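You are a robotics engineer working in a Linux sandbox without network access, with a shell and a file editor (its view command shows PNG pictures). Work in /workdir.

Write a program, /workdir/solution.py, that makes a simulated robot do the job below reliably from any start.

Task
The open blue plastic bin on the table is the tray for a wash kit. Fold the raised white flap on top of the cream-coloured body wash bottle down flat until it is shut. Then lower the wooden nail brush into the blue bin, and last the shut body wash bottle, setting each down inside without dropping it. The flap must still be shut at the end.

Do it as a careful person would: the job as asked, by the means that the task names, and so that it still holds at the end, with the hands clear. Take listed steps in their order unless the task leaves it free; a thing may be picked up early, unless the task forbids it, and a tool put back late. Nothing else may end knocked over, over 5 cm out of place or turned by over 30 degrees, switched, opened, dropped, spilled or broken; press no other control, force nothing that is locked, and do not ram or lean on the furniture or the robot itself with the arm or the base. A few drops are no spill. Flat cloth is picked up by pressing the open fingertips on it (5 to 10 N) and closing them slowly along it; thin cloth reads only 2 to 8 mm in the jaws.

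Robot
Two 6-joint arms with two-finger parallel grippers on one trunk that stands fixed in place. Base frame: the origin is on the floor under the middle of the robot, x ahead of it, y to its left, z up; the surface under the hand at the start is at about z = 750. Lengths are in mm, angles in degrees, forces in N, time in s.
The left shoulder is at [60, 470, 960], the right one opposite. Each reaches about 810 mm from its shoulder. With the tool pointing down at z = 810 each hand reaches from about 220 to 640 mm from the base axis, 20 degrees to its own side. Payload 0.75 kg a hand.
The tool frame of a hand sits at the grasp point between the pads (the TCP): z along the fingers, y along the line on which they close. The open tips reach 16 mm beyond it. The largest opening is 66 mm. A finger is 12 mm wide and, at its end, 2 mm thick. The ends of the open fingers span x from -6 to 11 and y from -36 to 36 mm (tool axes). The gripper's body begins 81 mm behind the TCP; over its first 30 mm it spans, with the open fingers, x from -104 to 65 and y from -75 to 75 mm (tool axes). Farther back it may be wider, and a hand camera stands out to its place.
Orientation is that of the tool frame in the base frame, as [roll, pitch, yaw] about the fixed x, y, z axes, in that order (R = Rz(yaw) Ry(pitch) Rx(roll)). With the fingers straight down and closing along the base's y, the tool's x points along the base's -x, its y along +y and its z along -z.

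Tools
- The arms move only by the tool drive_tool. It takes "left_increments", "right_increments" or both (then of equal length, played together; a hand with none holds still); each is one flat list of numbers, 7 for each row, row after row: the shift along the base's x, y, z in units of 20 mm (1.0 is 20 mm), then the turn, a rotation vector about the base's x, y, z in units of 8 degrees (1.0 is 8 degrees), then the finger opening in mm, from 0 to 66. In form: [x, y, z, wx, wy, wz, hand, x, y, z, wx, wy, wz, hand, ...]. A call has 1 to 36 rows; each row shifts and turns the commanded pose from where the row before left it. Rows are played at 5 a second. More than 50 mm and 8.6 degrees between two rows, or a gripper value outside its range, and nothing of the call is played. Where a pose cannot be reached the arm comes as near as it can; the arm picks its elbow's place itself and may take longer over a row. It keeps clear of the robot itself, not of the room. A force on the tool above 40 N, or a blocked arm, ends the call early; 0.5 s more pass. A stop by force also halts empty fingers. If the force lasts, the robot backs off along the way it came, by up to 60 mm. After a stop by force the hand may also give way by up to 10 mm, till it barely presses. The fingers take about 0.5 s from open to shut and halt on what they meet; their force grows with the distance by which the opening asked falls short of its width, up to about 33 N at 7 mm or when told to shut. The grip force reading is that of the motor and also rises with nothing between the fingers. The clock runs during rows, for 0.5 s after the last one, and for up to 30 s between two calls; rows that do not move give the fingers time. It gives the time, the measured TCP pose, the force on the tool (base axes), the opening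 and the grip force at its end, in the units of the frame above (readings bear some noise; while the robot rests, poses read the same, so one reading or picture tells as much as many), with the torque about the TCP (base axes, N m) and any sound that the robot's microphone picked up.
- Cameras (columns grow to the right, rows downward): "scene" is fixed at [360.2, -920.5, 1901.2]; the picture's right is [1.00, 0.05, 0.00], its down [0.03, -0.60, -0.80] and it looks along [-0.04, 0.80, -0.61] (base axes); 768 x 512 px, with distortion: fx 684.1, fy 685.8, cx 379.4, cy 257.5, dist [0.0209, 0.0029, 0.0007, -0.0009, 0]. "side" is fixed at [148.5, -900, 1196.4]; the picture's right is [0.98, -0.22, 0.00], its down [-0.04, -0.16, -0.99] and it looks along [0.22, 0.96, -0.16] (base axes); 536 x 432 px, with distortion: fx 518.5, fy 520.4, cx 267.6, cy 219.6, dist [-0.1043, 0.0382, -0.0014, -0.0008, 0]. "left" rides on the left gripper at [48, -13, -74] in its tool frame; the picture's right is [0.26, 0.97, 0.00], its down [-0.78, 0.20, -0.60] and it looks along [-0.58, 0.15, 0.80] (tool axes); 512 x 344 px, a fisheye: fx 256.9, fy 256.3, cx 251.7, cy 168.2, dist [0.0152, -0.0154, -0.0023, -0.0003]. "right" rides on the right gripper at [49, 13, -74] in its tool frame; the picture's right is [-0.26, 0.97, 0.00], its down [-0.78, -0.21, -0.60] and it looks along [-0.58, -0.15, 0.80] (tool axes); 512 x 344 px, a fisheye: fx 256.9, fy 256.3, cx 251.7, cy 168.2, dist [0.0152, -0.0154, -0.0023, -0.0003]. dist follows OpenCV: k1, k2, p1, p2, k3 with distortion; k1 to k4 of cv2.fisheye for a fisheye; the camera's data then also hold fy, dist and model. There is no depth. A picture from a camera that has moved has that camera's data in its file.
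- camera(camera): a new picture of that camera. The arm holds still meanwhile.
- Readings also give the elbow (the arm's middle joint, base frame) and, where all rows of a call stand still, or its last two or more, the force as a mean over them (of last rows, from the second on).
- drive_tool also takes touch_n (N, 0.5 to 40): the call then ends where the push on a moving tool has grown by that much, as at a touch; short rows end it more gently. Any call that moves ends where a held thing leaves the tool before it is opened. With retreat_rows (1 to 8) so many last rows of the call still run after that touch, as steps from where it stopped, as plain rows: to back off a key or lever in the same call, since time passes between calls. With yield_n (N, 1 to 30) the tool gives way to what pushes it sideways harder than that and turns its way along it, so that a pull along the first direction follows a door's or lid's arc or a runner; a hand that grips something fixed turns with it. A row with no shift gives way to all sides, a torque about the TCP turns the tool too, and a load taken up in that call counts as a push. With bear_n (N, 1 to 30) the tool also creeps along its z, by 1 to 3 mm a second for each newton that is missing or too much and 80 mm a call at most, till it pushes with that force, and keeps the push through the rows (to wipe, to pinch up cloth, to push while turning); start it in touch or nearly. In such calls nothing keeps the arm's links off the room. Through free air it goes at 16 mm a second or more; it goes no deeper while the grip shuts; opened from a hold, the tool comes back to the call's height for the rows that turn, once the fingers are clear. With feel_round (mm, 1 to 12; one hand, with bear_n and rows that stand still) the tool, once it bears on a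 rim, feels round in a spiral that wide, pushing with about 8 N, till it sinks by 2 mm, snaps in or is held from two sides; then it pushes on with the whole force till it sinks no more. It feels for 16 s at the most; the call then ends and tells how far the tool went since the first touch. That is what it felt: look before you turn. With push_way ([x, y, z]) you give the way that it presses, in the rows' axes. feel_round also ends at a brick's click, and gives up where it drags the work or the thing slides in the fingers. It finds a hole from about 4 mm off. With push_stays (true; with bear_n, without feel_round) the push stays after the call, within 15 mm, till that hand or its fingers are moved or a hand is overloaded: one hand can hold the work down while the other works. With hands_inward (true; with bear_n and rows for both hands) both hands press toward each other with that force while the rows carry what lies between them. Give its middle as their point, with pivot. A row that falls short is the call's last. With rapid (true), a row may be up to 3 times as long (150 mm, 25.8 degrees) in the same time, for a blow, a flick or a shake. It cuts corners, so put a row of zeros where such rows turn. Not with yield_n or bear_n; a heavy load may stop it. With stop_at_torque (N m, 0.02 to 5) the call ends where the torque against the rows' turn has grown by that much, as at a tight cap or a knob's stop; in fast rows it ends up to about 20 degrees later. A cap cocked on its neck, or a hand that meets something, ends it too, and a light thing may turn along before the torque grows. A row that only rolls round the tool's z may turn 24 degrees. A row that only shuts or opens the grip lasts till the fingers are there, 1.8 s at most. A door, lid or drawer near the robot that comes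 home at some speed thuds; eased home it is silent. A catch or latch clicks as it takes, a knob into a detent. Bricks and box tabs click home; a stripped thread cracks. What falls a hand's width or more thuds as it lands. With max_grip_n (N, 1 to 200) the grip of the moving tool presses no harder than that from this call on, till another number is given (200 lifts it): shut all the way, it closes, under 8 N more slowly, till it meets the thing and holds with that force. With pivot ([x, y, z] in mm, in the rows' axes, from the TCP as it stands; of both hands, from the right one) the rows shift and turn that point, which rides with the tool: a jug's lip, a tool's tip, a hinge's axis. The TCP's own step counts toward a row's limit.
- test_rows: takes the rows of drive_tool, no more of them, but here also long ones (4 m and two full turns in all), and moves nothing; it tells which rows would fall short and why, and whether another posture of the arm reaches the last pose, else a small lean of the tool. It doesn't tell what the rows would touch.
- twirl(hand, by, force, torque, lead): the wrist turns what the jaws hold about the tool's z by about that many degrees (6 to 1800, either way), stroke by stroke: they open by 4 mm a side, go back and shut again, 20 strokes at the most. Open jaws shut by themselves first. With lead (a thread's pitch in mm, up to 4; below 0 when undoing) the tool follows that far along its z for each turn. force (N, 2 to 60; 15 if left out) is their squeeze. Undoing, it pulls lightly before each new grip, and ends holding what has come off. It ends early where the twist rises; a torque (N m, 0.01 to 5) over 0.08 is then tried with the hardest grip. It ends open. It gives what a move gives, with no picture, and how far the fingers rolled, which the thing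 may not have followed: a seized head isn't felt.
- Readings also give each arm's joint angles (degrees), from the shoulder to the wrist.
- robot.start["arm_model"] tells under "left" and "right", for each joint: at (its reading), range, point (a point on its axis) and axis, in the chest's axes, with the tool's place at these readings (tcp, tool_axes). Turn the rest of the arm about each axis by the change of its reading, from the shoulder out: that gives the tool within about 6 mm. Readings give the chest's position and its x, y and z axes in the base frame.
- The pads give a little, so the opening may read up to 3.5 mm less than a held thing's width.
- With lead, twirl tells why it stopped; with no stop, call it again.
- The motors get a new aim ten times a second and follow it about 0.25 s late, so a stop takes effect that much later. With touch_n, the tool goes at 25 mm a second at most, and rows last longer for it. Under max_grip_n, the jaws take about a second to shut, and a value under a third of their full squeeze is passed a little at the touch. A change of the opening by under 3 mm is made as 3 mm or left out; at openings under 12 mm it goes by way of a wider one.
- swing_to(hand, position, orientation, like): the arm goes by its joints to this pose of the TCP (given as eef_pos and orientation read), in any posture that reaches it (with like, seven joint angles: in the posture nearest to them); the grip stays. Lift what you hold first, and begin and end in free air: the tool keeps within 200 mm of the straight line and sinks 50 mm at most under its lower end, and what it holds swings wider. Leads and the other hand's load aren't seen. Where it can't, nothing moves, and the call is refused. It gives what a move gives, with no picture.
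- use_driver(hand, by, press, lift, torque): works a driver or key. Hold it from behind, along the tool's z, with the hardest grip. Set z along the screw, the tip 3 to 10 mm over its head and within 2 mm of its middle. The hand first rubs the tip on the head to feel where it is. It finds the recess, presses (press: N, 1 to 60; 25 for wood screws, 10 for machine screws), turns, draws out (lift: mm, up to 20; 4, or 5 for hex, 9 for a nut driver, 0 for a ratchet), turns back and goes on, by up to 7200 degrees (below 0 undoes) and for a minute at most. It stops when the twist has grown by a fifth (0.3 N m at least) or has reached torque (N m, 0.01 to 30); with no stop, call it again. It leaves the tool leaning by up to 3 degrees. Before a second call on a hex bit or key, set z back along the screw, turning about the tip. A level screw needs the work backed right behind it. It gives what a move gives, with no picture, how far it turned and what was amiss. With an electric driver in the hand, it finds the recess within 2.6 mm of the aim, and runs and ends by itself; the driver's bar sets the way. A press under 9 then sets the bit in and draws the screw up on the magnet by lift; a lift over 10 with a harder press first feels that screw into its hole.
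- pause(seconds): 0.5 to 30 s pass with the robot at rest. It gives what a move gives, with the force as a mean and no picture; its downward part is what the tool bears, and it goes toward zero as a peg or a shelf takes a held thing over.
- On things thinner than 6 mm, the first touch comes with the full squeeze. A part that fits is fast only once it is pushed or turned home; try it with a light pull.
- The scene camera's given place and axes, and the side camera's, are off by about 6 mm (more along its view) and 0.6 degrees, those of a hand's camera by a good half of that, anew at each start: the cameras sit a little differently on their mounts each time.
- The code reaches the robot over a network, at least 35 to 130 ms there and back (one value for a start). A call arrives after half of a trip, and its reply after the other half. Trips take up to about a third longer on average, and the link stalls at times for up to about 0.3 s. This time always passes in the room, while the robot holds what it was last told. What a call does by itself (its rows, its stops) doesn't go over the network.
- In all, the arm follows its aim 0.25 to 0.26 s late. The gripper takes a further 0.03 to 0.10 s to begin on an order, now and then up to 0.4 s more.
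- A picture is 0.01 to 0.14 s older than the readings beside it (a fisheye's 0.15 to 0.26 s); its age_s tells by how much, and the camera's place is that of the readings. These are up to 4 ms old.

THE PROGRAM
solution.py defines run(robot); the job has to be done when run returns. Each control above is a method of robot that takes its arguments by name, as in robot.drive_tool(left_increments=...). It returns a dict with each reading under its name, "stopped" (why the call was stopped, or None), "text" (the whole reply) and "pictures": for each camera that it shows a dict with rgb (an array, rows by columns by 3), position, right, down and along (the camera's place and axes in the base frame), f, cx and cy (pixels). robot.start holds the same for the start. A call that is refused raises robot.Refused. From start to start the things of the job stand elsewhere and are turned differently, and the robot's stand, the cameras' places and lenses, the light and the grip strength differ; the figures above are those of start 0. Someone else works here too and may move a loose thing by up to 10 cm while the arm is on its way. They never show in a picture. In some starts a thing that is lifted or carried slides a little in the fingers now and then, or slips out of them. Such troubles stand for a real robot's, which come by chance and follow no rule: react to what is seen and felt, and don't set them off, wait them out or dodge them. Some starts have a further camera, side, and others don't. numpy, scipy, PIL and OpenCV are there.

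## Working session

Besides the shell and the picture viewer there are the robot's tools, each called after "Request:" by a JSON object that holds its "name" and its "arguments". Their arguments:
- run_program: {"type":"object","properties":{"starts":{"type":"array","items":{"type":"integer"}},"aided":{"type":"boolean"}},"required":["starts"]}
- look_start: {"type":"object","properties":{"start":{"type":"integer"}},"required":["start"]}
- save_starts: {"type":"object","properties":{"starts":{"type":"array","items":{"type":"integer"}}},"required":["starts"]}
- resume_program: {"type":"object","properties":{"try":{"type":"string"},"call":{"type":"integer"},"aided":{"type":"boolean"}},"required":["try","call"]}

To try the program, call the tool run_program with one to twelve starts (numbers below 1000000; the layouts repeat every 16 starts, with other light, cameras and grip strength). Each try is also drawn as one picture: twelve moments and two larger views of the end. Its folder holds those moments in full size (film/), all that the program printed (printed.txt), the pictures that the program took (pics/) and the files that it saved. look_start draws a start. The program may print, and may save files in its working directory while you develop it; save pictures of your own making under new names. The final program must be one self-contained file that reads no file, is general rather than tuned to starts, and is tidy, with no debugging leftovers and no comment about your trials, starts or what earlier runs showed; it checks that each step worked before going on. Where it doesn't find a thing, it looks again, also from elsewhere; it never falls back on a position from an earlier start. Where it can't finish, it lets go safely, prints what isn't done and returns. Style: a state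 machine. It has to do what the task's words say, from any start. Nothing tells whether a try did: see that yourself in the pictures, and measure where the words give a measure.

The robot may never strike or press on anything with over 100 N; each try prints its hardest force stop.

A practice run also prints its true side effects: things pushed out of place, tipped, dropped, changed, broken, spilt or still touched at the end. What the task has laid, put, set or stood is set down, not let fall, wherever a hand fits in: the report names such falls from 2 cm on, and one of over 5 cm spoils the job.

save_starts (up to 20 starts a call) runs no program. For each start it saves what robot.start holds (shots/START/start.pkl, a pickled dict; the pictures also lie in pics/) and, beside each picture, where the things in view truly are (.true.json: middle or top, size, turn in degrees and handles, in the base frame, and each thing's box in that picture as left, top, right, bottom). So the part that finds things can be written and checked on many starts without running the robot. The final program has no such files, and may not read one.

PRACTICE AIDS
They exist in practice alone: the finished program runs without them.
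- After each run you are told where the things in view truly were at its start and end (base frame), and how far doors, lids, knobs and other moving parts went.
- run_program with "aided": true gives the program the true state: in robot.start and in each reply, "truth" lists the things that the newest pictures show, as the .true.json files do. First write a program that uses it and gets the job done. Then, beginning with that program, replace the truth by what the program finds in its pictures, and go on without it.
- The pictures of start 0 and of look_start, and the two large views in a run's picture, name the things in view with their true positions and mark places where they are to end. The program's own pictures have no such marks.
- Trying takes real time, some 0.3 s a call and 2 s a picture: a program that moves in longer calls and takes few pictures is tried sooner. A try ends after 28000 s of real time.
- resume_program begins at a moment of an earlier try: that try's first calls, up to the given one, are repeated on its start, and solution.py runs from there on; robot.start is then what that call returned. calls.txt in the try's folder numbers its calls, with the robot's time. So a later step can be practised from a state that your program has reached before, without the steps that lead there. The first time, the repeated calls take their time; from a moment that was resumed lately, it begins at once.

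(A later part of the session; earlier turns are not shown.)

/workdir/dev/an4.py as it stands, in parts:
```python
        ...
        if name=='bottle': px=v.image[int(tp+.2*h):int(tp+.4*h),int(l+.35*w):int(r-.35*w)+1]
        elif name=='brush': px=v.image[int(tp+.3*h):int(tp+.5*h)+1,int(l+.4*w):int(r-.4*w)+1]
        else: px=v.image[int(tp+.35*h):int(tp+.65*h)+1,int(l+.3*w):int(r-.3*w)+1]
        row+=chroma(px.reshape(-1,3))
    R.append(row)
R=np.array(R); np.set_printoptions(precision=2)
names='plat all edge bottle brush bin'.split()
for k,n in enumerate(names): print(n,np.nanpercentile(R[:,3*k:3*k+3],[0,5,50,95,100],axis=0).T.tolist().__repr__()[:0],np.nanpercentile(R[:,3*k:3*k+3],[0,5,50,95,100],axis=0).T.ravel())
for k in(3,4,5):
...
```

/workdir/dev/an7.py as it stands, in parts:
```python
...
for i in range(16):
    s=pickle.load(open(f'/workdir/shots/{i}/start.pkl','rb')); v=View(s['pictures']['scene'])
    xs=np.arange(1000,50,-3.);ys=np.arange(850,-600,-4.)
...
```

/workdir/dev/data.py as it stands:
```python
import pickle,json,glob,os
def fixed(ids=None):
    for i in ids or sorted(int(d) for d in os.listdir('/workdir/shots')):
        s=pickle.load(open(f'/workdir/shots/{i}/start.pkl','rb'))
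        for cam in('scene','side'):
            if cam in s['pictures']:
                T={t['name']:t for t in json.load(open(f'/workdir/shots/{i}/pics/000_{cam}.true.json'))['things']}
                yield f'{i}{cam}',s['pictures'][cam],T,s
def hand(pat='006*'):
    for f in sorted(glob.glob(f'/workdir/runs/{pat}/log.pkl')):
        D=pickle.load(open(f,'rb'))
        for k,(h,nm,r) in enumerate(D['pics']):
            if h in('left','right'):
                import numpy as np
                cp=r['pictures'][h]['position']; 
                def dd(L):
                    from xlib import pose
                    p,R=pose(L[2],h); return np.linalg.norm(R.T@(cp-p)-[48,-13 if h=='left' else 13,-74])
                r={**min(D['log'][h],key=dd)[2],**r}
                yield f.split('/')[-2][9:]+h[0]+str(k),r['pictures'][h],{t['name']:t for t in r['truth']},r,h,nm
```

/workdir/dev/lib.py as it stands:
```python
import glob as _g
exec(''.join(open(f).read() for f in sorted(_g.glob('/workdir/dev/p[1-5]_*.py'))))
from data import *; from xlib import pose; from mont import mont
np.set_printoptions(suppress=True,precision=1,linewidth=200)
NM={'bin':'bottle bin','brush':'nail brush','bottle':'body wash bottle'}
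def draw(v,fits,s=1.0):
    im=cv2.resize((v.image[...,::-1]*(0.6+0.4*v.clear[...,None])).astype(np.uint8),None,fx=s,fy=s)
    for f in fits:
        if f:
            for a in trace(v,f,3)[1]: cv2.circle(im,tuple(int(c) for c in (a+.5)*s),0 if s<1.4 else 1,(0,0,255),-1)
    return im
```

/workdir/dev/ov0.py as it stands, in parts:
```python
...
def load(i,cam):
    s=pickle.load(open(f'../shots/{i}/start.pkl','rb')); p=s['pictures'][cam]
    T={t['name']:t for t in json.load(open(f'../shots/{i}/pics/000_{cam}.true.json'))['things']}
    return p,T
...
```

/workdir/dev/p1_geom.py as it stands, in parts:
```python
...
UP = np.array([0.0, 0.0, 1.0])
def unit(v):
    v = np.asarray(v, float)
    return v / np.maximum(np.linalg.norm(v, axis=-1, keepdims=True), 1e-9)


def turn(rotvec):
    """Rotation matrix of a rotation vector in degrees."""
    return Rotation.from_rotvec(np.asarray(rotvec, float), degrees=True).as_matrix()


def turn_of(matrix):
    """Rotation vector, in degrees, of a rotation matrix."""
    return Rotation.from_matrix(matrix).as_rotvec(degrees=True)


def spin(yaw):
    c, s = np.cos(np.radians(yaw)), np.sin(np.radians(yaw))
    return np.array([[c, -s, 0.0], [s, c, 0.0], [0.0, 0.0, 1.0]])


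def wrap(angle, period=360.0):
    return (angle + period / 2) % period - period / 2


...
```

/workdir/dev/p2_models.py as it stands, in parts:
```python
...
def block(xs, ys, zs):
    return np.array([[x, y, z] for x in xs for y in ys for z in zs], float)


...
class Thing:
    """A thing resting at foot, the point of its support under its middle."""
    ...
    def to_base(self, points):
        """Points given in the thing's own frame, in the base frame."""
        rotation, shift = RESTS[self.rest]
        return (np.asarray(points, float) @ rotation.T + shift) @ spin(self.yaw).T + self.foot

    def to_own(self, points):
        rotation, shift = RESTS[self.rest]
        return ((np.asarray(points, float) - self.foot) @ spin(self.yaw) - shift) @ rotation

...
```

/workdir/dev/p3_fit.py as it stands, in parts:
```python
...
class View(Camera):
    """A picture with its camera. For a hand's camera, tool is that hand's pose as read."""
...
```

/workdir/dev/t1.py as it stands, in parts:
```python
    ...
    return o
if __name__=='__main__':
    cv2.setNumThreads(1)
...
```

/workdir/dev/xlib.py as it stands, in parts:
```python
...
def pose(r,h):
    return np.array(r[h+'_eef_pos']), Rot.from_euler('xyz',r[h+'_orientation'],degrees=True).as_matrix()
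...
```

View /workdir/pics/m.png

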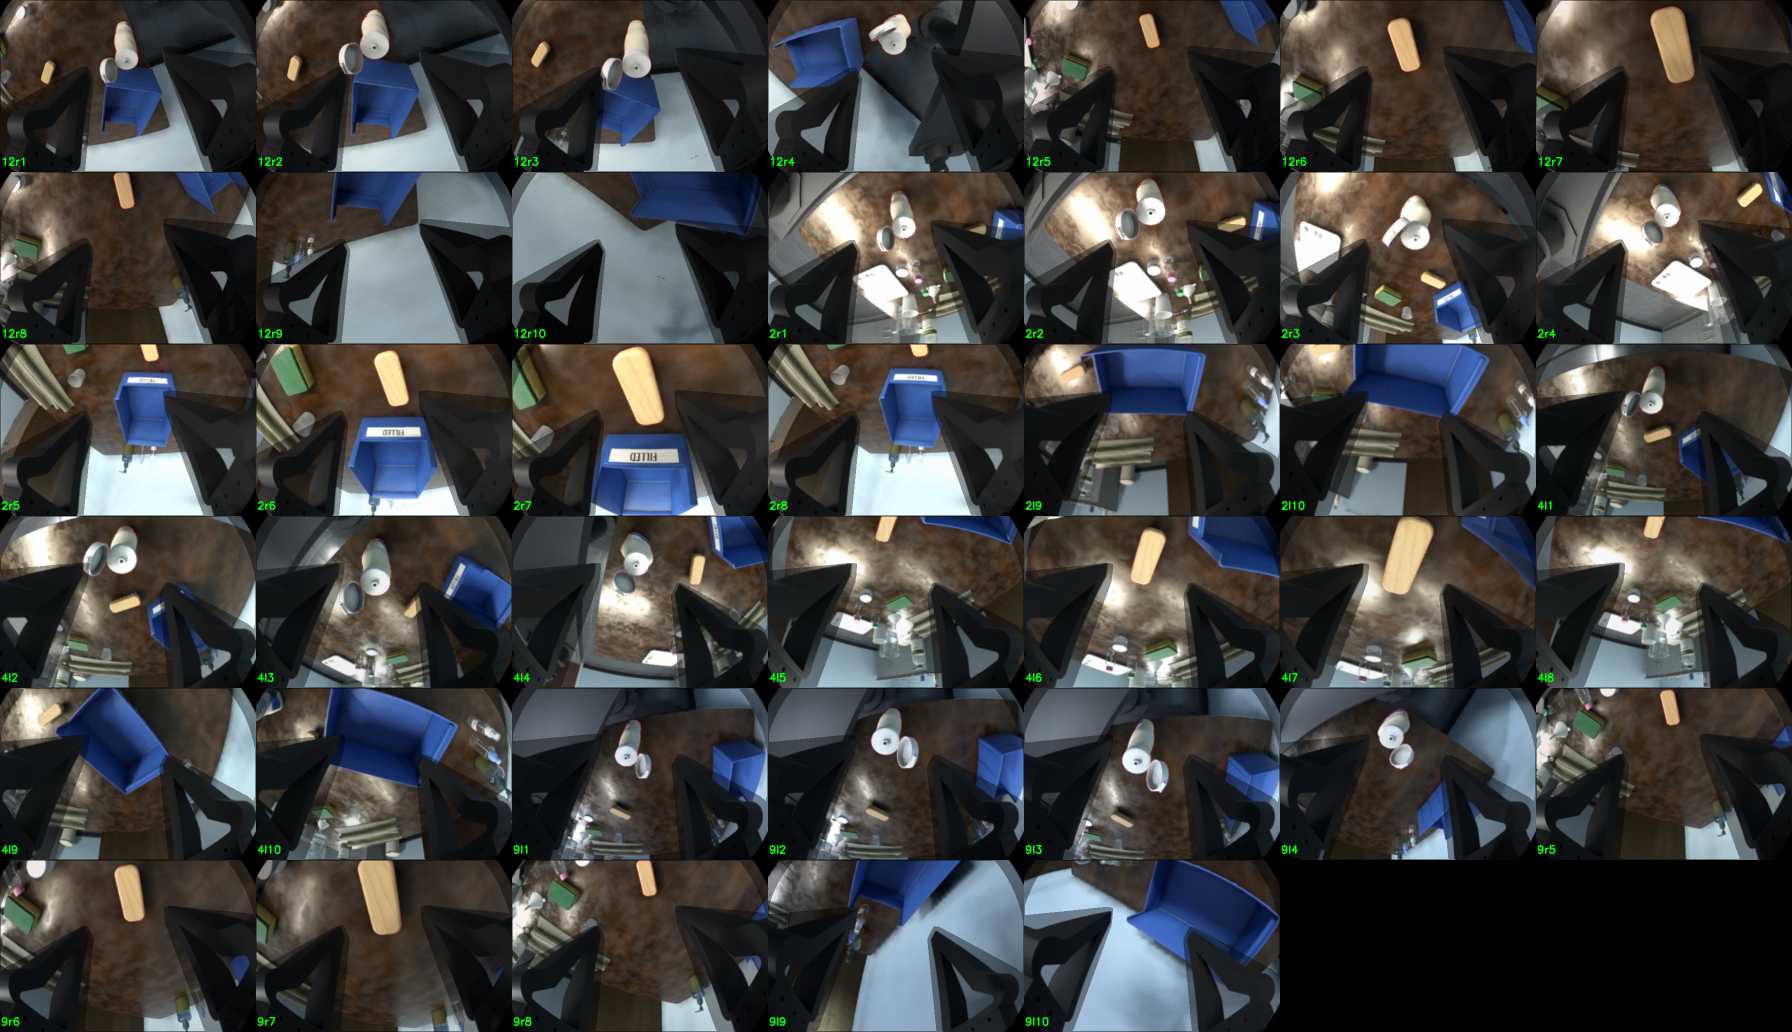

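```bash
cd /workdir/dev; cat > p4_arm.py <<'E'


# ---------------------------------------------------------------- arms

SHOULDERS = {"left": np.array([60.0, 470.0, 960.0]), "right": np.array([60.0, -470.0, 960.0])}
UPPER_ARM, FOREARM, HAND, UPPER_ARM_BEND = 305.9, 300.0, 199.7, 11.31
FULL_STRETCH = 590.0
JOINT_RANGES = np.array([[-120, 120], [-100, 68], [5, 175], [-110, 110], [14, 122], [-168, 168]])
WIDE_OPEN = 66.0


class Setback(Exception):
    """A step did not work out; the state machine decides what comes next."""


class Slipped(Setback):
    """The held thing has left the fingers."""


def attitude(heading, pitch=0.0, roll=0.0):
    """Tool rotation with the fingers down, swung toward the heading by pitch and to its left by roll."""
    return spin(heading) @ about(0, roll) @ about(1, -np.asarray(pitch)) @ np.diag([-1.0, 1.0, -1.0])


def tool_pose(side, joints):
    """Position and rotation of the tool at the joint angles."""
    waist = spin(joints[0])
    forearm = waist @ about(1, joints[1] + joints[2])
    rotation = forearm @ spin(joints[3]) @ about(1, joints[4]) @ spin(joints[5])
    return elbow_at(side, joints) + FOREARM * forearm[:, 2] + HAND * rotation[:, 2], rotation


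def elbow_at(side, joints):
    return SHOULDERS[side] + UPPER_ARM * (spin(joints[..., 0]) @ about(1, joints[..., 1] + UPPER_ARM_BEND))[..., 2]


def joints_for(side, position, rotation):
    """Elbow-up joint angles for one or many tool poses, and how far the wrist is from the shoulder."""
    wrist = position - HAND * rotation[..., 2] - SHOULDERS[side]
    stretch = np.linalg.norm(wrist, axis=-1)
    span = np.clip(stretch, 100.0, UPPER_ARM + FOREARM - 3)
    waist = np.degrees(np.arctan2(wrist[..., 1], wrist[..., 0]))
    slope = np.degrees(np.arccos(wrist[..., 2] / stretch))
    lift = np.degrees(np.arccos((UPPER_ARM ** 2 + span ** 2 - FOREARM ** 2) / (2 * UPPER_ARM * span)))
    bend = np.degrees(np.arccos((span ** 2 - UPPER_ARM ** 2 - FOREARM ** 2) / (2 * UPPER_ARM * FOREARM)))
    rest = np.swapaxes(spin(waist) @ about(1, slope - lift + bend), -1, -2) @ rotation
    wrist_joints = np.degrees([np.arctan2(rest[..., 1, 2], rest[..., 0, 2]), np.arccos(np.clip(rest[..., 2, 2], -1, 1)),
                               np.arctan2(rest[..., 2, 1], -rest[..., 2, 0])])
    return np.stack([waist, slope - lift - UPPER_ARM_BEND, bend + UPPER_ARM_BEND, *wrist_joints], -1), stretch


class Arm:
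    """One arm. Poses are level ones: the readings, corrected by the lean and rise that its camera has shown."""

    def __init__(self, robot, side):
        self.robot, self.side, self.shoulder = robot, side, SHOULDERS[side]
        self.opening = WIDE_OPEN
        self.held_width = None
        self.clicks = 0
        self.slack = np.zeros(6)
        self.waist_lean, self.rise = np.zeros(3), 0.0
        self.read(robot.start)

    def read(self, reply):
        side = self.side
        self.read_position = np.array(reply[f"{side}_eef_pos"], float)
        self.read_rotation = Rotation.from_euler("xyz", reply[f"{side}_orientation"], degrees=True).as_matrix()
        self.joints = np.delete(reply[f"{side}_joint angles"], 2) * ([-1, 1, 1, -1, 1, -1] if side == "left" else 1.0)
        self.width = reply[f"{side}_gripper_width"]

    @property
    def lean(self):
        return spin(self.joints[0]) @ self.waist_lean

    @property
    def position(self):
        return self.read_position + self.rise * UP

    @property
    def rotation(self):
        return turn(self.lean) @ self.read_rotation

    def learn(self, fit):
        self.waist_lean, self.rise = spin(-self.joints[0]) @ fit.lean, fit.rise

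    def bearing(self, point):
        """Direction from the shoulder to the point, in degrees."""
        return np.degrees(np.arctan2(*(point - self.shoulder)[1::-1]))

    def distance(self, point):
        return np.linalg.norm((point - self.shoulder)[..., :2], axis=-1)

    def unlean(self, position, rotation):
        """The tool rotation to be read when it truly has the given one."""
        return turn(-spin(self.bearing(position.reshape(-1, 3).mean(0))) @ self.waist_lean) @ rotation

    def solve(self, position, rotation):
        return joints_for(self.side, position - self.rise * UP, self.unlean(position, rotation))

    def raised(self, position, rotation, height):
        """The position lifted to at least the height, and drawn toward the shoulder where the reach demands it."""
        lift = np.maximum(height - position[..., 2], 0.0)[..., None] * UP
        wrist = position - self.rise * UP - HAND * self.unlean(position, rotation)[..., 2] - self.shoulder
        stretch = np.clip(np.linalg.norm(wrist, axis=-1), FULL_STRETCH - 10, FULL_STRETCH - 1)
        allowed = np.sqrt(np.maximum(stretch ** 2 - (wrist + lift)[..., 2] ** 2, 1.0))
        excess = np.maximum(np.linalg.norm(wrist[..., :2], axis=-1) - allowed, 0.0)
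        return position + lift - excess[..., None] * unit(wrist * [1, 1, 0])

    def drive(self, steps):
        """Play (shift, turn) steps and one of rest; tells whether all were played."""
        rows = [[*(shift / 20), *(rotvec / 8), self.opening] for shift, rotvec in steps] + [[0] * 6 + [self.opening]]
        for first in range(0, len(rows), 36):
            reply = self.robot.drive_tool(**{f"{self.side}_increments": np.ravel(rows[first:first + 36]).tolist()})
            self.read(reply)
            self.clicks += any(line.startswith("heard") and "click" in line for line in reply["text"].splitlines())
            if self.held_width is not None and self.width < 0.5 * self.held_width:
                self.held_width = None
                raise Slipped("the thing has slipped out of the fingers")
            if reply["stopped"]:
                return False
        return True

    def shift(self, offset):
        """Move the commanded pose by the offset, whatever the joints make of it."""
        count = int(np.linalg.norm(offset) / 12) + 1
        return self.drive([(np.asarray(offset, float) / count, np.zeros(3))] * count)

    def set_opening(self, opening):
        self.opening, self.held_width = opening, None
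        self.drive([(np.zeros(3), np.zeros(3))])

    def follow(self, poses, pace=30.0):
        """Pass through the poses joint by joint, leading each joint by the play that its friction gives it."""
        start, joints, slack = self.joints, self.joints, self.slack
        aims = [joints + slack]
        for position, rotation in poses:
            goal = self.solve(position, rotation)[0]
            play = np.array([0.13, self.distance(position) / 520, 0.35, 0.35, 0.2, 0.15])
            slack = np.where(np.abs(goal - joints) > 0.15, np.sign(goal - joints) * play, slack)
            aims += [joints + slack + 0.1 * (goal - joints), goal + slack]
            joints = goal
        played = self.drive([step for pair in zip(aims, aims[1:]) for step in self.steps_between(*pair, pace)])
        moved = self.joints - start
        carried = np.clip(self.slack + aims[-1] - aims[0] - moved, -play, play)
        self.slack = np.where(np.abs(moved) > 0.35, slack, carried)
        return played

    def steps_between(self, first, last, pace):
        count = 1
        while True:
            poses = [tool_pose(self.side, joints) for joints in np.linspace(first, last, count + 1)]
            steps = [(b[0] - a[0], turn_of(b[1] @ a[1].T)) for a, b in zip(poses, poses[1:])]
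            longest = max(max(np.linalg.norm(shift) / pace, np.linalg.norm(rotvec) / 8) for shift, rotvec in steps)
            if longest <= 1:
                return steps
            count = max(count + 1, int(count * longest))

    def move(self, position, rotation, tolerance=2.5, pace=20.0):
        """Go straight to a nearby pose and correct until the readings agree."""
        for _ in range(5):
            count = int(np.linalg.norm(position - self.position) / 35) + 1
            self.follow([(point, rotation) for point in np.linspace(self.position, position, count + 1)[1:]], pace)
            miss = np.linalg.norm(position - self.position)
            if miss < tolerance:
                return
        if miss > tolerance + 8:
            raise Setback("the hand cannot get to its place")

    def column(self, position, rotation, height):
        """Poses from the given one straight up to the height."""
        count = int(max(height - position[2], 0) / 45) + 1
        return [(self.raised(position, rotation, z), rotation) for z in np.linspace(position[2], height, count + 1)[1:]]

    def lift(self, height):
        for _ in range(4):
            if self.position[2] > height - 8:
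                return
            self.follow(self.column(self.position, self.rotation, height), 20.0)
        if self.position[2] < height - 20:
            raise Setback("the hand cannot rise")

    def travel(self, position, rotation, height, tolerance=6.0):
        """Go to a pose by way of the given height."""
        self.lift(height)
        above = self.column(position, rotation, height)[::-1]
        for _ in range(4):
            if self.follow(above[:1]):
                break
        else:
            raise Setback("the arm is held up on its way")
        if position[2] < height:
            if np.linalg.norm(self.position - above[0][0]) > 8:
                self.move(*above[0], tolerance=8.0)
            self.follow(above[1:] + [(position, rotation)], 20.0)
        if np.linalg.norm(self.position - position) > tolerance:
            self.move(position, rotation, tolerance)

    def view(self):
        picture = self.robot.camera(camera=self.side)["pictures"][self.side]
        return View(picture, (self.read_position, self.read_rotation), self.width)
E
python3 - <<'E'
import re
s=open('/workdir/dev/p1_geom.py').read()
old=s[s.index('def spin(yaw):'):s.index('def wrap(')]
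new='''def about(axis, angle):
    """Rotation matrices about a base axis (0, 1 or 2) for one angle in degrees or many."""
    cos, sin = np.cos(np.radians(angle)), np.sin(np.radians(angle))
    i, j = (axis + 1) % 3, (axis + 2) % 3
    matrix = np.zeros(np.shape(angle) + (3, 3))
    matrix[..., axis, axis] = 1
    matrix[..., i, i], matrix[..., i, j], matrix[..., j, i], matrix[..., j, j] = cos, -sin, sin, cos
    return matrix


def spin(yaw):
    return about(2, yaw)


'''
open('/workdir/dev/p1_geom.py','w').write(s.replace(old,new))
E
cat > p5_plan.py <<'E'


# ---------------------------------------------------------------- choosing poses

# Where the hand's camera sits in the tool frame, and the line of sight through the free part of its picture.
CAMERA_SEATS = {"left": np.array([48.0, -13.0, -74.0]), "right": np.array([49.0, 13.0, -74.0])}
SIGHT_LINES = {"left": unit([-0.29, 0.08, 0.95]), "right": unit([-0.29, -0.08, 0.95])}
TIP_LENGTH = 16.0
BACK_OFF = 65.0
FREE_HEIGHT = TABLE_Z + 265.0


def edge_points(xs, ys, zs, spacing=16.0):
    """Points along the edges of a box."""
    axes = [np.linspace(low, high, int(np.ceil((high - low) / spacing)) + 1) for low, high in (xs, ys, zs)]
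    points = block(*axes)
    return points[((points == [xs[0], ys[0], zs[0]]) | (points == [xs[1], ys[1], zs[1]])).sum(1) >= 2]


def hand_points(side):
    """The gripper's outline in the tool frame: its open fingers, and its rail, cameras and motor."""
    fingers = [[x * flare, sign * (33 + 3 + 25 * min(share * 1.25, 1)), TIP_LENGTH - 76 * share]
               for share in np.linspace(0, 1, 6) for flare in [7 + 23 * share] for x in (-1, 1) for sign in (-1, 1)]
    seat = CAMERA_SEATS[side][1]
    body = [edge_points((-28, 30), (-75, 75), (-91, -75)), edge_points((40, 65), (seat - 12, seat + 12), (-95, -65)),
            edge_points((-108, -50), (-27, 27), (-132, -100)), edge_points((-30, 30), (-30, 30), (-215, -120), 32.0)]
    return np.array(fingers), np.vstack(body)


HAND_POINTS = {side: hand_points(side) for side in SHOULDERS}


def prisms(thing):
    """The thing as upright boxes: x, y, yaw, half sizes and top. The bin's walls are thickened outward."""
    if thing.name == "bin":
        x, y, wall = BIN_HALF_WIDTH - 3, BIN_HALF_LENGTH - 3, 12.0
        boxes = [((x, x + wall), (-y - 4, y + wall), BIN_HEIGHT), ((-x - wall, -x), (-y - 4, y + wall), BIN_HEIGHT),
                 ((-x, x), (y, y + wall), BIN_HEIGHT), ((-x, x), (-y - wall, -y), BIN_LOW_END),
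                 ((x + 3 - BIN_LIP, x), (-y - 4, -y), BIN_HEIGHT), ((-x, BIN_LIP - 3 - x), (-y - 4, -y), BIN_HEIGHT)]
    else:
        parts = replace(thing, foot=np.zeros(3), yaw=0.0).parts()
        groups = [np.vstack(group) for group in (parts[:-3], parts[-3:]) if group]
        boxes = [(*zip(group.min(0)[:2], group.max(0)[:2]), group[:, 2].max()) for group in groups]
    return [[*(thing.foot + spin(thing.yaw) @ [np.mean(xs), np.mean(ys), 0])[:2], thing.yaw,
             np.ptp(xs) / 2, np.ptp(ys) / 2, thing.foot[2] + top] for xs, ys, top in boxes]


def obstacles_of(things):
    """Upright boxes for the things and for the feet of the robot's arms."""
    return [[*shoulder[:2], 0, 70, 70, shoulder[2]] for shoulder in SHOULDERS.values()] + \
           [prism for thing in things for prism in prisms(thing)]


def clearance(clouds, obstacles):
    """The least gap between each cloud of points and the obstacles."""
    x, y, z = np.moveaxis(clouds.astype(np.float32), -1, 0).copy()
    least = np.full(len(clouds), np.inf)
    for cx, cy, yaw, half_x, half_y, top in np.array(obstacles, float).tolist():
        cos, sin = spin(yaw)[:2, 0].tolist()
        gaps = (np.abs((x - cx) * cos + (y - cy) * sin) - half_x, np.abs((y - cy) * cos - (x - cx) * sin) - half_y, z - top)
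        least = np.minimum(least, sum(np.maximum(gap, 0) ** 2 for gap in gaps).min(-1))
    return np.sqrt(least)


def beyond(value, limit, scale):
    """A cost that grows once the value passes the limit."""
    return (np.maximum(value - limit, 0) / scale) ** 2


def reach_cost(arm, positions, rotations):
    """Cost of the postures for tool poses; infinite where the arm cannot take them."""
    joints, stretch = arm.solve(positions, rotations)
    possible = (stretch <= FULL_STRETCH) & ((joints > JOINT_RANGES[:, 0]) & (joints < JOINT_RANGES[:, 1])).all(-1)
    cost = beyond(stretch, 555, 25) + (joints[..., 3] / 50) ** 2 + (joints[..., 5] / 250) ** 2
    return np.where(possible, cost + beyond(np.abs(joints[..., 5]), 145, 20), np.inf)


def room_cost(arm, positions, rotations, obstacles, height, loads=None):
    """Cost of tight room for the arm and its load, at the poses and on the way up from them to the height."""
    fingers, body = (positions[:, None] + points @ np.swapaxes(rotations, 1, 2) for points in HAND_POINTS[arm.side])
    wrists, elbows = positions - HAND * rotations[..., 2], elbow_at(arm.side, arm.solve(positions, rotations)[0])
    forearms = np.linspace(wrists, (wrists + elbows) / 2, 7, axis=1) - 28 * UP
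    clouds = np.concatenate([fingers, body, forearms] + ([] if loads is None else [loads]), 1)
    gaps, cost = clearance(clouds, obstacles), np.zeros(len(positions))
    free = gaps > 4
    for share in (0.25, 0.5, 0.75, 1.0):
        higher = arm.raised(positions, rotations, positions[:, 2] + share * (height - positions[:, 2]))
        drawn = free & (np.linalg.norm((higher - positions)[:, :2], axis=1) > 1)
        gaps[drawn] = np.minimum(gaps[drawn], clearance((clouds + (higher - positions)[:, None])[drawn], obstacles))
    cost += np.where(np.isfinite(reach_cost(arm, higher, rotations)) & (gaps > 4), beyond(-gaps, -26, 7), np.inf)
    return cost + beyond(-body[..., 2].min(1), -TABLE_Z - 95, 20) + beyond(np.abs(body[..., 1]).max(1), 570, 25)


def cheapest(bounds, extra_cost):
    """Index and total of the least costly candidate. The extra cost is only reckoned while it can matter."""
    order = np.argsort(bounds)[:np.isfinite(bounds).sum()]
    choice, least = None, np.inf
    for first in range(0, len(order), 300):
        batch = order[first:first + 300]
        if bounds[batch[0]] >= least:
            break
        totals = bounds[batch] + extra_cost(batch)
        if totals.min() < least:
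            choice, least = batch[np.argmin(totals)], totals.min()
    return choice, least


def combinations(*values):
    return [grid.ravel() for grid in np.meshgrid(*values, indexing="ij")]


def look_pose(arm, target, distance, lowest, wish=None):
    """A tool pose, above lowest, from which the camera sees the target well; near to the wished rotation."""
    headings, leans, extras = combinations(np.arange(0, 360, 15), np.arange(0, 60, 5), (0, 30, 60, 100, 150))
    bearing = arm.bearing(target)
    if wish is None:
        wish = attitude(bearing)
    upright = attitude(np.degrees(np.arctan2(-wish[1, 0], -wish[0, 0])) + headings)
    outward = turn(np.outer(leans, spin(bearing) @ [0, -1, 0]))
    rotations = np.concatenate([outward @ upright, outward @ spin(headings) @ wish])
    extras = np.tile(extras, 2)
    sights = CAMERA_SEATS[arm.side] + (distance + extras)[:, None] * SIGHT_LINES[arm.side]
    positions = target - (rotations @ sights[..., None])[..., 0]
    costs = reach_cost(arm, positions, rotations) + (extras / 70) ** 2 + beyond(np.abs(positions[:, 1]), 500, 40)
    costs += (np.linalg.norm(turn_of(rotations @ wish.T), axis=1) / 25) ** 2
    costs[positions[:, 2] < lowest] = np.inf
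    best = np.argmin(costs)
    return (positions[best], rotations[best]) if np.isfinite(costs[best]) else None


@dataclass
class Grips:
    """Ways to hold a thing: the tool's place from its foot, in its level frame, and the tool's attitude there."""
    places: np.ndarray
    headings: np.ndarray
    pitches: np.ndarray
    costs: np.ndarray

    def __getitem__(self, index):
        return Grips(self.places[index], self.headings[index], self.pitches[index], self.costs[index])

    def poses(self, feet, yaws, rolls):
        """Tool poses for the thing resting at the feet, turned to the yaws."""
        rotations = attitude(yaws + self.headings, self.pitches, rolls)
        return feet + (spin(yaws) @ self.places[..., None])[..., 0], rotations


def grips_on(thing):
    """Grips, and the rolls that the tool may have with them: across the brush's wood, or on the bottle's cap."""
    if thing.name == "brush":
        headings, pitches, alongs = combinations((0, 180), np.arange(-42, 43, 7), (-16, -8, 0, 8, 16))
        height = 21.0 if thing.rest == "on its back" else 31.0 - np.abs(pitches) / 14
        places = np.column_stack(np.broadcast_arrays(alongs, 0, height))
        return Grips(places, headings, pitches, (pitches / 28) ** 2 + (alongs / 20) ** 2), np.arange(-28, 29, 7)
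    headings, pitches = combinations(np.arange(0, 360, 15), np.arange(0, 71, 7))
    places = np.tile([0.0, 0.0, (CAP_BOTTOM + CAP_TOP) / 2 + 1], (len(pitches), 1))
    return Grips(places, headings, pitches, (pitches / 35) ** 2 + 1.5 * np.cos(np.radians(headings)) ** 2), np.zeros(1)


def load_points(thing, feet, yaws):
    """Outlines of the thing, were it to rest at the feet, turned to the yaws."""
    own = np.vstack(replace(thing, foot=np.zeros(3), yaw=0.0).parts())
    low, high = own.min(0), own.max(0)
    outline_points = edge_points((low[0], high[0]), (low[1], high[1]), (0, min(high[2], 120.0)), 24.0)
    return feet[:, None] + outline_points @ np.swapaxes(spin(yaws), 1, 2)


def carry_height(thing, others):
    """Height of the tool at which the held thing passes over all else."""
    tops = [prism[5] for other in others for prism in prisms(other)]
    return max(tops + [TABLE_Z + BIN_HEIGHT]) + 28 + (CAP_TOP - 8 if thing.name == "bottle" else BRUSH_HEIGHT)


def pick_costs(arm, thing, others, grips, rolls):
    """For each grip the cost of taking the thing with it, and the best roll for that."""
    index, roll = combinations(np.arange(len(grips.costs)), rolls)
    positions, rotations = grips[index].poses(thing.foot, np.full(len(index), thing.yaw), roll)
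    before = positions - BACK_OFF * rotations[..., 2]
    costs = grips.costs[index] + (roll / 11) ** 2 + reach_cost(arm, positions, rotations)
    before = arm.raised(before, rotations, 0.0)
    live = np.flatnonzero(np.isfinite(costs))
    if len(live):
        obstacles = obstacles_of(others)
        costs[live] += np.maximum(room_cost(arm, positions[live], rotations[live], obstacles, carry_height(thing, others)),
                                  room_cost(arm, before[live], rotations[live], obstacles, FREE_HEIGHT))
    costs = costs.reshape(-1, len(rolls))
    return costs.min(1), rolls[costs.argmin(1)]


@dataclass
class Spots:
    """Places where a thing might be set down."""
    feet: np.ndarray
    yaws: np.ndarray
    costs: np.ndarray


def spots_in_bin(thing, tray):
    """The brush is best laid toward the bin's low end, and the bottle stood in the other half."""
    across, along, yaws = combinations(np.arange(-32, 33, 8), np.arange(-75, 76, 15), np.arange(0, 360, 15))
    feet = np.column_stack([across, along, np.full(len(yaws), BIN_FLOOR)])
    inside = (np.abs(load_points(thing, feet, yaws)[..., :2]) < [BIN_HALF_WIDTH - 13, BIN_HALF_LENGTH - 13]).all((1, 2))
    costs = ((along + 50) / 55) ** 2 if thing.name == "brush" else ((along - 40) / 90) ** 2
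    return Spots(tray.to_base(feet[inside]), yaws[inside] + tray.yaw, (costs + (across / 50) ** 2)[inside])


def plan_place(arm, thing, others, grips, rolls, spots):
    """The least costly way to set the thing down: cost, grip index, the thing as it would rest, and the tool pose."""
    index, spot, roll = combinations(np.flatnonzero(np.isfinite(grips.costs)), np.arange(len(spots.costs)),
                                     rolls[np.abs(rolls) < 15])
    bounds = grips.costs[index] + spots.costs[spot] + (roll / 9) ** 2
    obstacles, height = obstacles_of(others), carry_height(thing, others)

    def poses(batch):
        return grips[index[batch]].poses(spots.feet[spot[batch]], spots.yaws[spot[batch]], roll[batch])

    def room(batch):
        loads = load_points(thing, spots.feet[spot[batch]], spots.yaws[spot[batch]])
        return room_cost(arm, *poses(batch), obstacles, height, loads)

    if len(bounds):
        bounds += reach_cost(arm, *poses(slice(None)))
    best, cost = cheapest(bounds, room)
    if best is None:
        return None
    return cost, index[best], replace(thing, foot=spots.feet[spot[best]], yaw=spots.yaws[spot[best]]), poses(best)


def plan_transfer(arm, thing, others, spots):
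    """The least costly way for one arm to take the thing to one of the spots: cost, grip and roll."""
    grips, rolls = grips_on(thing)
    costs, best_rolls = pick_costs(arm, thing, others, grips, rolls)
    plan = plan_place(arm, thing, others, replace(grips, costs=costs), rolls, spots)
    return plan and (plan[0], grips[[plan[1]]], best_rolls[plan[1]])
E
cat > t3.py <<'E'
from lib import *
import time,sys
class Rb: pass
def layout(i):
    s=pickle.load(open(f'/workdir/shots/{i}/start.pkl','rb')); T={}
    for cam in('scene','side'):
        T.update({t['name']:t for t in json.load(open(f'/workdir/shots/{i}/pics/000_{cam}.true.json'))['things']})
    r=Rb(); r.start=s
    return {h:Arm(r,h) for h in SHOULDERS},{n:Thing(n,np.array([*T[m]['centre'][:2],750.]),T[m]['yaw']) for n,m in NM.items()}
if __name__=='__main__':
  for i in map(int,sys.argv[1:]):
    arms,th=layout(i)
    for name in('brush','bottle'):
        others=[t for n,t in th.items() if n!=name]; res=None
        for h,a in arms.items():
            t0=time.time(); p=plan_transfer(a,th[name],others,spots_in_bin(th[name],th['bin'])); t1=time.time()-t0
            if p:
                q=plan_place(a,th[name],others,p[1],grips_on(th[name])[1],spots_in_bin(th[name],th['bin'])); g=p[1]
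                pos,R=q[3]; cl=np.vstack([pos+np.vstack(HAND_POINTS[h])@R.T,load_points(th[name],q[2].foot[None],np.array([q[2].yaw]))[0]])
                print(i,name,h,'cost %.1f'%p[0],'grip',g.places[0],g.headings,g.pitches,'roll',p[2],'-> uv',th['bin'].to_own(q[2].foot)[:2],'yaw %.0f'%wrap(q[2].yaw-th['bin'].yaw),'roll %.0f'%np.degrees(np.arcsin(R[2,1])),'gap',clearance(cl[None],obstacles_of(others)),'d %.0f'%a.solve(pos,R)[1],'t %.1f'%t1)
                res=res or q[2]
        if res is None: print(i,name,'RELAY'); res=replace(th[name],foot=th['bin'].to_base([0,-45,4]),yaw=th['bin'].yaw)
        th[name]=res
E
OMP_NUM_THREADS=1 timeout 550 python3 t3.py 0 1 2 3 4 5 6 7 8 9 10 11 12 13 14 15
```

```text
0 brush left cost 3.3 grip [-16.    0.   30.5] [180] [7] roll 0 -> uv [ -8. -30.] yaw 0 roll 0 gap [16.2] d 309 t 2.5
0 bottle left cost 0.0 grip [  0.   0. 167.] [270] [0] roll 0.0 -> uv [ 0. 45.] yaw -15 roll 0 gap [27.6] d 288 t 0.3
1 brush left cost 5.6 grip [-16.    0.   30.5] [180] [7] roll -14 -> uv [ -8. -30.] yaw 0 roll 0 gap [16.2] d 281 t 1.5
1 bottle left cost 0.1 grip [  0.   0. 167.] [90] [0] roll 0.0 -> uv [-0. 45.] yaw 165 roll 0 gap [27.6] d 303 t 0.3
2 brush left cost 24.5 grip [ 8.  0. 30.] [0] [14] roll 28 -> uv [  8. -15.] yaw 15 roll 0 gap [4.3] d 579 t 0.3
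2 bottle left cost 5.5 grip [  0.   0. 167.] [120] [56] roll 0.0 -> uv [-8. 60.] yaw 165 roll 0 gap [23.] d 551 t 0.0
2 bottle right cost 16.7 grip [  0.   0. 167.] [270] [63] roll 0.0 -> uv [ -8. -75.] yaw -180 roll 0 gap [12.4] d 580 t 0.3
3 brush left cost 8.8 grip [-16.   0.  30.] [180] [14] roll 0 -> uv [ -8. -30.] yaw 15 roll 0 gap [12.] d 407 t 0.5
3 bottle left cost 0.1 grip [  0.   0. 167.] [270] [0] roll 0.0 -> uv [-0. 45.] yaw -165 roll 0 gap [31.2] d 476 t 0.3
4 brush left cost 4.8 grip [16.   0.  30.5] [0] [7] roll 0 -> uv [  8. -30.] yaw 0 roll 0 gap [16.2] d 534 t 0.4
4 bottle left cost 0.6 grip [  0.   0. 167.] [105] [14] roll 0.0 -> uv [-0. 45.] yaw -90 roll 0 gap [22.7] d 552 t 0.3
5 brush left cost 7.0 grip [16.   0.  30.5] [0] [7] roll -14 -> uv [  8. -30.] yaw 0 roll 0 gap [16.2] d 472 t 2.8
5 bottle left cost 0.0 grip [  0.   0. 167.] [270] [7] roll 0.0 -> uv [ 0. 45.] yaw 165 roll 0 gap [27.6] d 545 t 0.3
6 brush left cost 3.1 grip [16.   0.  30.5] [0] [7] roll 0 -> uv [  8. -30.] yaw 0 roll 0 gap [16.2] d 259 t 1.5
6 bottle left cost 0.1 grip [  0.   0. 167.] [90] [0] roll 0.0 -> uv [ 0. 45.] yaw -15 roll 0 gap [27.6] d 346 t 0.3
7 brush left cost 9.9 grip [16.  0. 30.] [0] [14] roll -14 -> uv [  8. -30.] yaw 15 roll 0 gap [12.] d 320 t 3.0
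7 bottle left cost 0.1 grip [  0.   0. 167.] [270] [0] roll 0.0 -> uv [ 0. 45.] yaw 30 roll 0 gap [27.1] d 296 t 0.3
8 brush left cost 3.8 grip [-16.    0.   30.5] [180] [7] roll 0 -> uv [-8. -0.] yaw 0 roll 0 gap [16.2] d 345 t 1.1
8 bottle left cost 0.7 grip [  0.   0. 167.] [90] [0] roll 0.0 -> uv [ 0. 60.] yaw 0 roll 0 gap [20.8] d 386 t 0.5
9 brush RELAY
9 bottle left cost 1.1 grip [  0.   0. 167.] [270] [28] roll 0.0 -> uv [ 0. 45.] yaw 15 roll 0 gap [32.5] d 552 t 0.2
10 brush left cost 3.1 grip [-16.    0.   30.5] [180] [7] roll 0 -> uv [  8. -30.] yaw -180 roll 0 gap [16.2] d 297 t 1.5
10 bottle left cost 0.1 grip [  0.   0. 167.] [90] [0] roll 0.0 -> uv [-0. 45.] yaw -15 roll 0 gap [27.6] d 376 t 0.3
11 brush left cost 5.8 grip [16.   0.  30.5] [0] [7] roll 14 -> uv [ -8. -30.] yaw -180 roll 0 gap [16.2] d 390 t 2.5
11 bottle left cost 0.1 grip [  0.   0. 167.] [270] [0] roll 0.0 -> uv [ 0. 45.] yaw -15 roll 0 gap [27.6] d 386 t 0.3
12 brush RELAY
12 bottle left cost 1.6 grip [  0.   0. 167.] [90] [42] roll 0.0 -> uv [-0. 45.] yaw 120 roll 0 gap [28.6] d 542 t 0.1
12 bottle right cost 1.6 grip [  0.   0. 167.] [90] [35] roll 0.0 -> uv [-0. 45.] yaw -150 roll 0 gap [30.8] d 542 t 0.2
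13 brush left cost 3.2 grip [-16.    0.   30.5] [180] [7] roll 0 -> uv [  8. -30.] yaw -180 roll 0 gap [16.2] d 381 t 1.5
13 bottle left cost 0.2 grip [  0.   0. 167.] [270] [0] roll 0.0 -> uv [ 0. 45.] yaw 165 roll 0 gap [27.6] d 421 t 0.2
14 brush left cost 16.2 grip [-16.    0.   29.5] [180] [-21] roll 14 -> uv [  8. -30.] yaw 0 roll 0 gap [4.6] d 381 t 2.4
14 bottle left cost 0.1 grip [  0.   0. 167.] [270] [0] roll 0.0 -> uv [ 0. 45.] yaw -15 roll 0 gap [27.6] d 316 t 0.2
15 brush left cost 14.7 grip [-16.   0.  30.] [180] [-14] roll -14 -> uv [  0. -30.] yaw 0 roll 0 gap [5.3] d 502 t 3.7
15 bottle left cost 0.1 grip [  0.   0. 167.] [90] [0] roll 0.0 -> uv [ 0. 45.] yaw -180 roll 0 gap [35.8] d 455 t 0.3
```

```bash
cd /workdir/dev; python3 - <<'E'
s=open('p5_plan.py').read()
s=s.replace('''        headings, pitches, alongs = combinations((0, 180), np.arange(-42, 43, 7), (-16, -8, 0, 8, 16))
        height = 21.0 if thing.rest == "on its back" else 31.0 - np.abs(pitches) / 14
        places = np.column_stack(np.broadcast_arrays(alongs, 0, height))
        return Grips(places, headings, pitches, (pitches / 28) ** 2 + (alongs / 20) ** 2), np.arange(-28, 29, 7)
''','''        headings, pitches, alongs = combinations((0, 180), np.arange(-7, 43, 7), (0, 9, 18, 26))
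        height = 21.0 if thing.rest == "on its back" else 31.5 - np.abs(pitches) / 14
        places = np.column_stack(np.broadcast_arrays(alongs * np.cos(np.radians(headings)), 0, height))
        return Grips(places, headings, pitches, (pitches / 28) ** 2 + (alongs / 24) ** 2), np.arange(-35, 36, 7)
''')
s=s.replace('''    before = arm.raised(before, rotations, 0.0)
''','')
s=s.replace("(roll / 11) ** 2","(roll / 12) ** 2")
s=s.replace('''    across, along, yaws = combinations(np.arange(-32, 33, 8), np.arange(-75, 76, 15), np.arange(0, 360, 15))
''','''    if thing.name == "brush":
        crosswise = np.add.outer((0, 180), np.arange(-30, 31, 10))
        across, along, yaws = combinations(np.arange(-15, 16, 5), np.arange(-70, 31, 12), crosswise)
    else:
        across, along, yaws = combinations(np.arange(-30, 31, 10), np.arange(-75, 76, 15), np.arange(0, 360, 15))
''')
s=s.replace('''    index, spot, roll = combinations(np.flatnonzero(np.isfinite(grips.costs)), np.arange(len(spots.costs)),
                                     rolls[np.abs(rolls) < 15])
    bounds = grips.costs[index] + spots.costs[spot] + (roll / 9) ** 2
''','''    index, spot, roll = combinations(np.flatnonzero(np.isfinite(grips.costs)), np.arange(len(spots.costs)), rolls)
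    bounds = grips.costs[index] + spots.costs[spot] + (roll / 14) ** 2
''')
s=s.replace('''    plan = plan_place(arm, thing, others, replace(grips, costs=costs), rolls, spots)
''','''    # Two grips half a turn apart serve alike for setting down, so only the better one is followed up.
    pairs = costs.reshape(2, -1)
    pairs[pairs > pairs.min(0)] = np.inf
    plan = plan_place(arm, thing, others, replace(grips, costs=pairs.ravel()), rolls, spots)
''')
open('p5_plan.py','w').write(s)
s=open('t3.py').read()
s=s.replace("        if res is None: print(i,name,'RELAY');","""        if name=='brush':
            for h,a in arms.items():
                g,ro=grips_on(th[name]); g=g[np.arange(len(g.costs)//2)]; t0=time.time(); q=plan_place(a,th[name],others,g,ro,spots_in_bin(th[name],th['bin']))
                if q:
                    pos,R=q[3]; cl=np.vstack([pos+np.vstack(HAND_POINTS[h])@R.T,load_points(th[name],q[2].foot[None],np.array([q[2].yaw]))[0]])
                    print('    ideal',h,'%.1f'%q[0],g.places[q[1]],g.pitches[q[1]],th['bin'].to_own(q[2].foot)[:2],'yaw %.0f'%wrap(q[2].yaw-th['bin'].yaw),'roll %.0f'%np.degrees(np.arcsin(R[2,1])),'gap',clearance(cl[None],obstacles_of(others)),'d %.0f'%a.solve(pos,R)[1],'t %.1f'%(time.time()-t0))
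        if res is None: print(i,name,'RELAY');""")
open('t3.py','w').write(s)
E
OMP_NUM_THREADS=1 timeout 550 python3 t3.py 0 2 3 7 9 12 14 15
```

```text
0 brush left cost 2.8 grip [-18.   0.  31.] [180] [7] roll 0 -> uv [ -5. -34.] yaw 0 roll 0 gap [17.1] d 313 t 1.1
    ideal left 2.5 [18.  0. 31.] 7 [ -5. -34.] yaw -180 roll 0 gap [17.1] d 313 t 1.3
0 bottle left cost 0.0 grip [  0.   0. 167.] [270] [0] roll 0.0 -> uv [ 0. 45.] yaw -15 roll 0 gap [31.6] d 288 t 0.2
2 brush left cost 19.8 grip [ 9.   0.  30.5] [0] [14] roll 28 -> uv [ 10. -10.] yaw 20 roll 0 gap [9.3] d 582 t 0.5
    ideal left 5.8 [26.   0.  30.5] 14 [  5. -22.] yaw 0 roll -7 gap [16.3] d 586 t 1.4
2 bottle left cost 5.8 grip [  0.   0. 167.] [120] [56] roll 0.0 -> uv [-10.  60.] yaw -180 roll 0 gap [22.9] d 507 t 0.0
2 bottle right cost 15.5 grip [  0.   0. 167.] [270] [63] roll 0.0 -> uv [ -0. -75.] yaw -180 roll 0 gap [12.4] d 583 t 0.2
3 brush left cost 7.8 grip [-26.    0.   30.5] [180] [14] roll 0 -> uv [ -5. -34.] yaw 0 roll 0 gap [16.3] d 411 t 0.4
    ideal left 2.4 [18.  0. 31.] 7 [ -5. -34.] yaw -180 roll 0 gap [17.1] d 427 t 1.0
3 bottle left cost 0.0 grip [  0.   0. 167.] [270] [0] roll 0.0 -> uv [-0. 45.] yaw -90 roll 0 gap [26.7] d 476 t 0.2
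7 brush left cost 8.9 grip [18.   0.  30.5] [0] [14] roll -14 -> uv [ 10. -34.] yaw 0 roll 0 gap [13.3] d 317 t 1.5
    ideal left 2.5 [18.  0. 31.] 7 [  5. -34.] yaw 0 roll 0 gap [17.1] d 323 t 1.3
7 bottle left cost 0.1 grip [  0.   0. 167.] [270] [0] roll 0.0 -> uv [ 0. 45.] yaw 15 roll 0 gap [31.6] d 296 t 0.1
    ideal left 16.5 [18.  0. 30.] 21 [10.  2.] yaw -20 roll -21 gap [6.8] d 588 t 0.7
9 brush RELAY
9 bottle left cost 1.1 grip [  0.   0. 167.] [270] [28] roll 0.0 -> uv [ 0. 45.] yaw 15 roll 0 gap [32.5] d 552 t 0.2
12 brush right cost 16.8 grip [-18.   0.  31.] [180] [-7] roll 0 -> uv [-10.   2.] yaw 0 roll 21 gap [4.5] d 590 t 0.5
    ideal left 27.8 [26.  0. 29.] 35 [-10.   2.] yaw -170 roll 28 gap [4.4] d 586 t 0.5
    ideal right 16.8 [18.  0. 31.] -7 [-10.   2.] yaw -180 roll 21 gap [4.5] d 590 t 0.6
12 bottle left cost 3.3 grip [  0.   0. 167.] [45] [35] roll 0.0 -> uv [ 0. 60.] yaw -180 roll 0 gap [18.8] d 560 t 0.1
12 bottle right cost 2.5 grip [  0.   0. 167.] [105] [28] roll 0.0 -> uv [-10.  60.] yaw -180 roll 0 gap [18.8] d 554 t 0.2
14 brush left cost 20.5 grip [26.  0. 30.] [0] [21] roll -28 -> uv [ 10. -34.] yaw 0 roll 0 gap [12.7] d 353 t 2.8
    ideal left 2.5 [18.  0. 31.] 7 [ -5. -34.] yaw -180 roll 0 gap [17.1] d 331 t 1.2
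14 bottle left cost 0.1 grip [  0.   0. 167.] [270] [0] roll 0.0 -> uv [ 0. 45.] yaw -30 roll 0 gap [25.4] d 316 t 0.1
15 brush left cost 13.4 grip [ 9.   0.  30.5] [0] [14] roll 21 -> uv [-10. -46.] yaw -160 roll 7 gap [11.] d 483 t 2.1
    ideal left 2.5 [18.  0. 31.] 7 [  5. -34.] yaw 0 roll 0 gap [17.1] d 506 t 1.5
15 bottle left cost 0.1 grip [  0.   0. 167.] [90] [0] roll 0.0 -> uv [ 0. 45.] yaw -180 roll 0 gap [36.9] d 455 t 0.2
```

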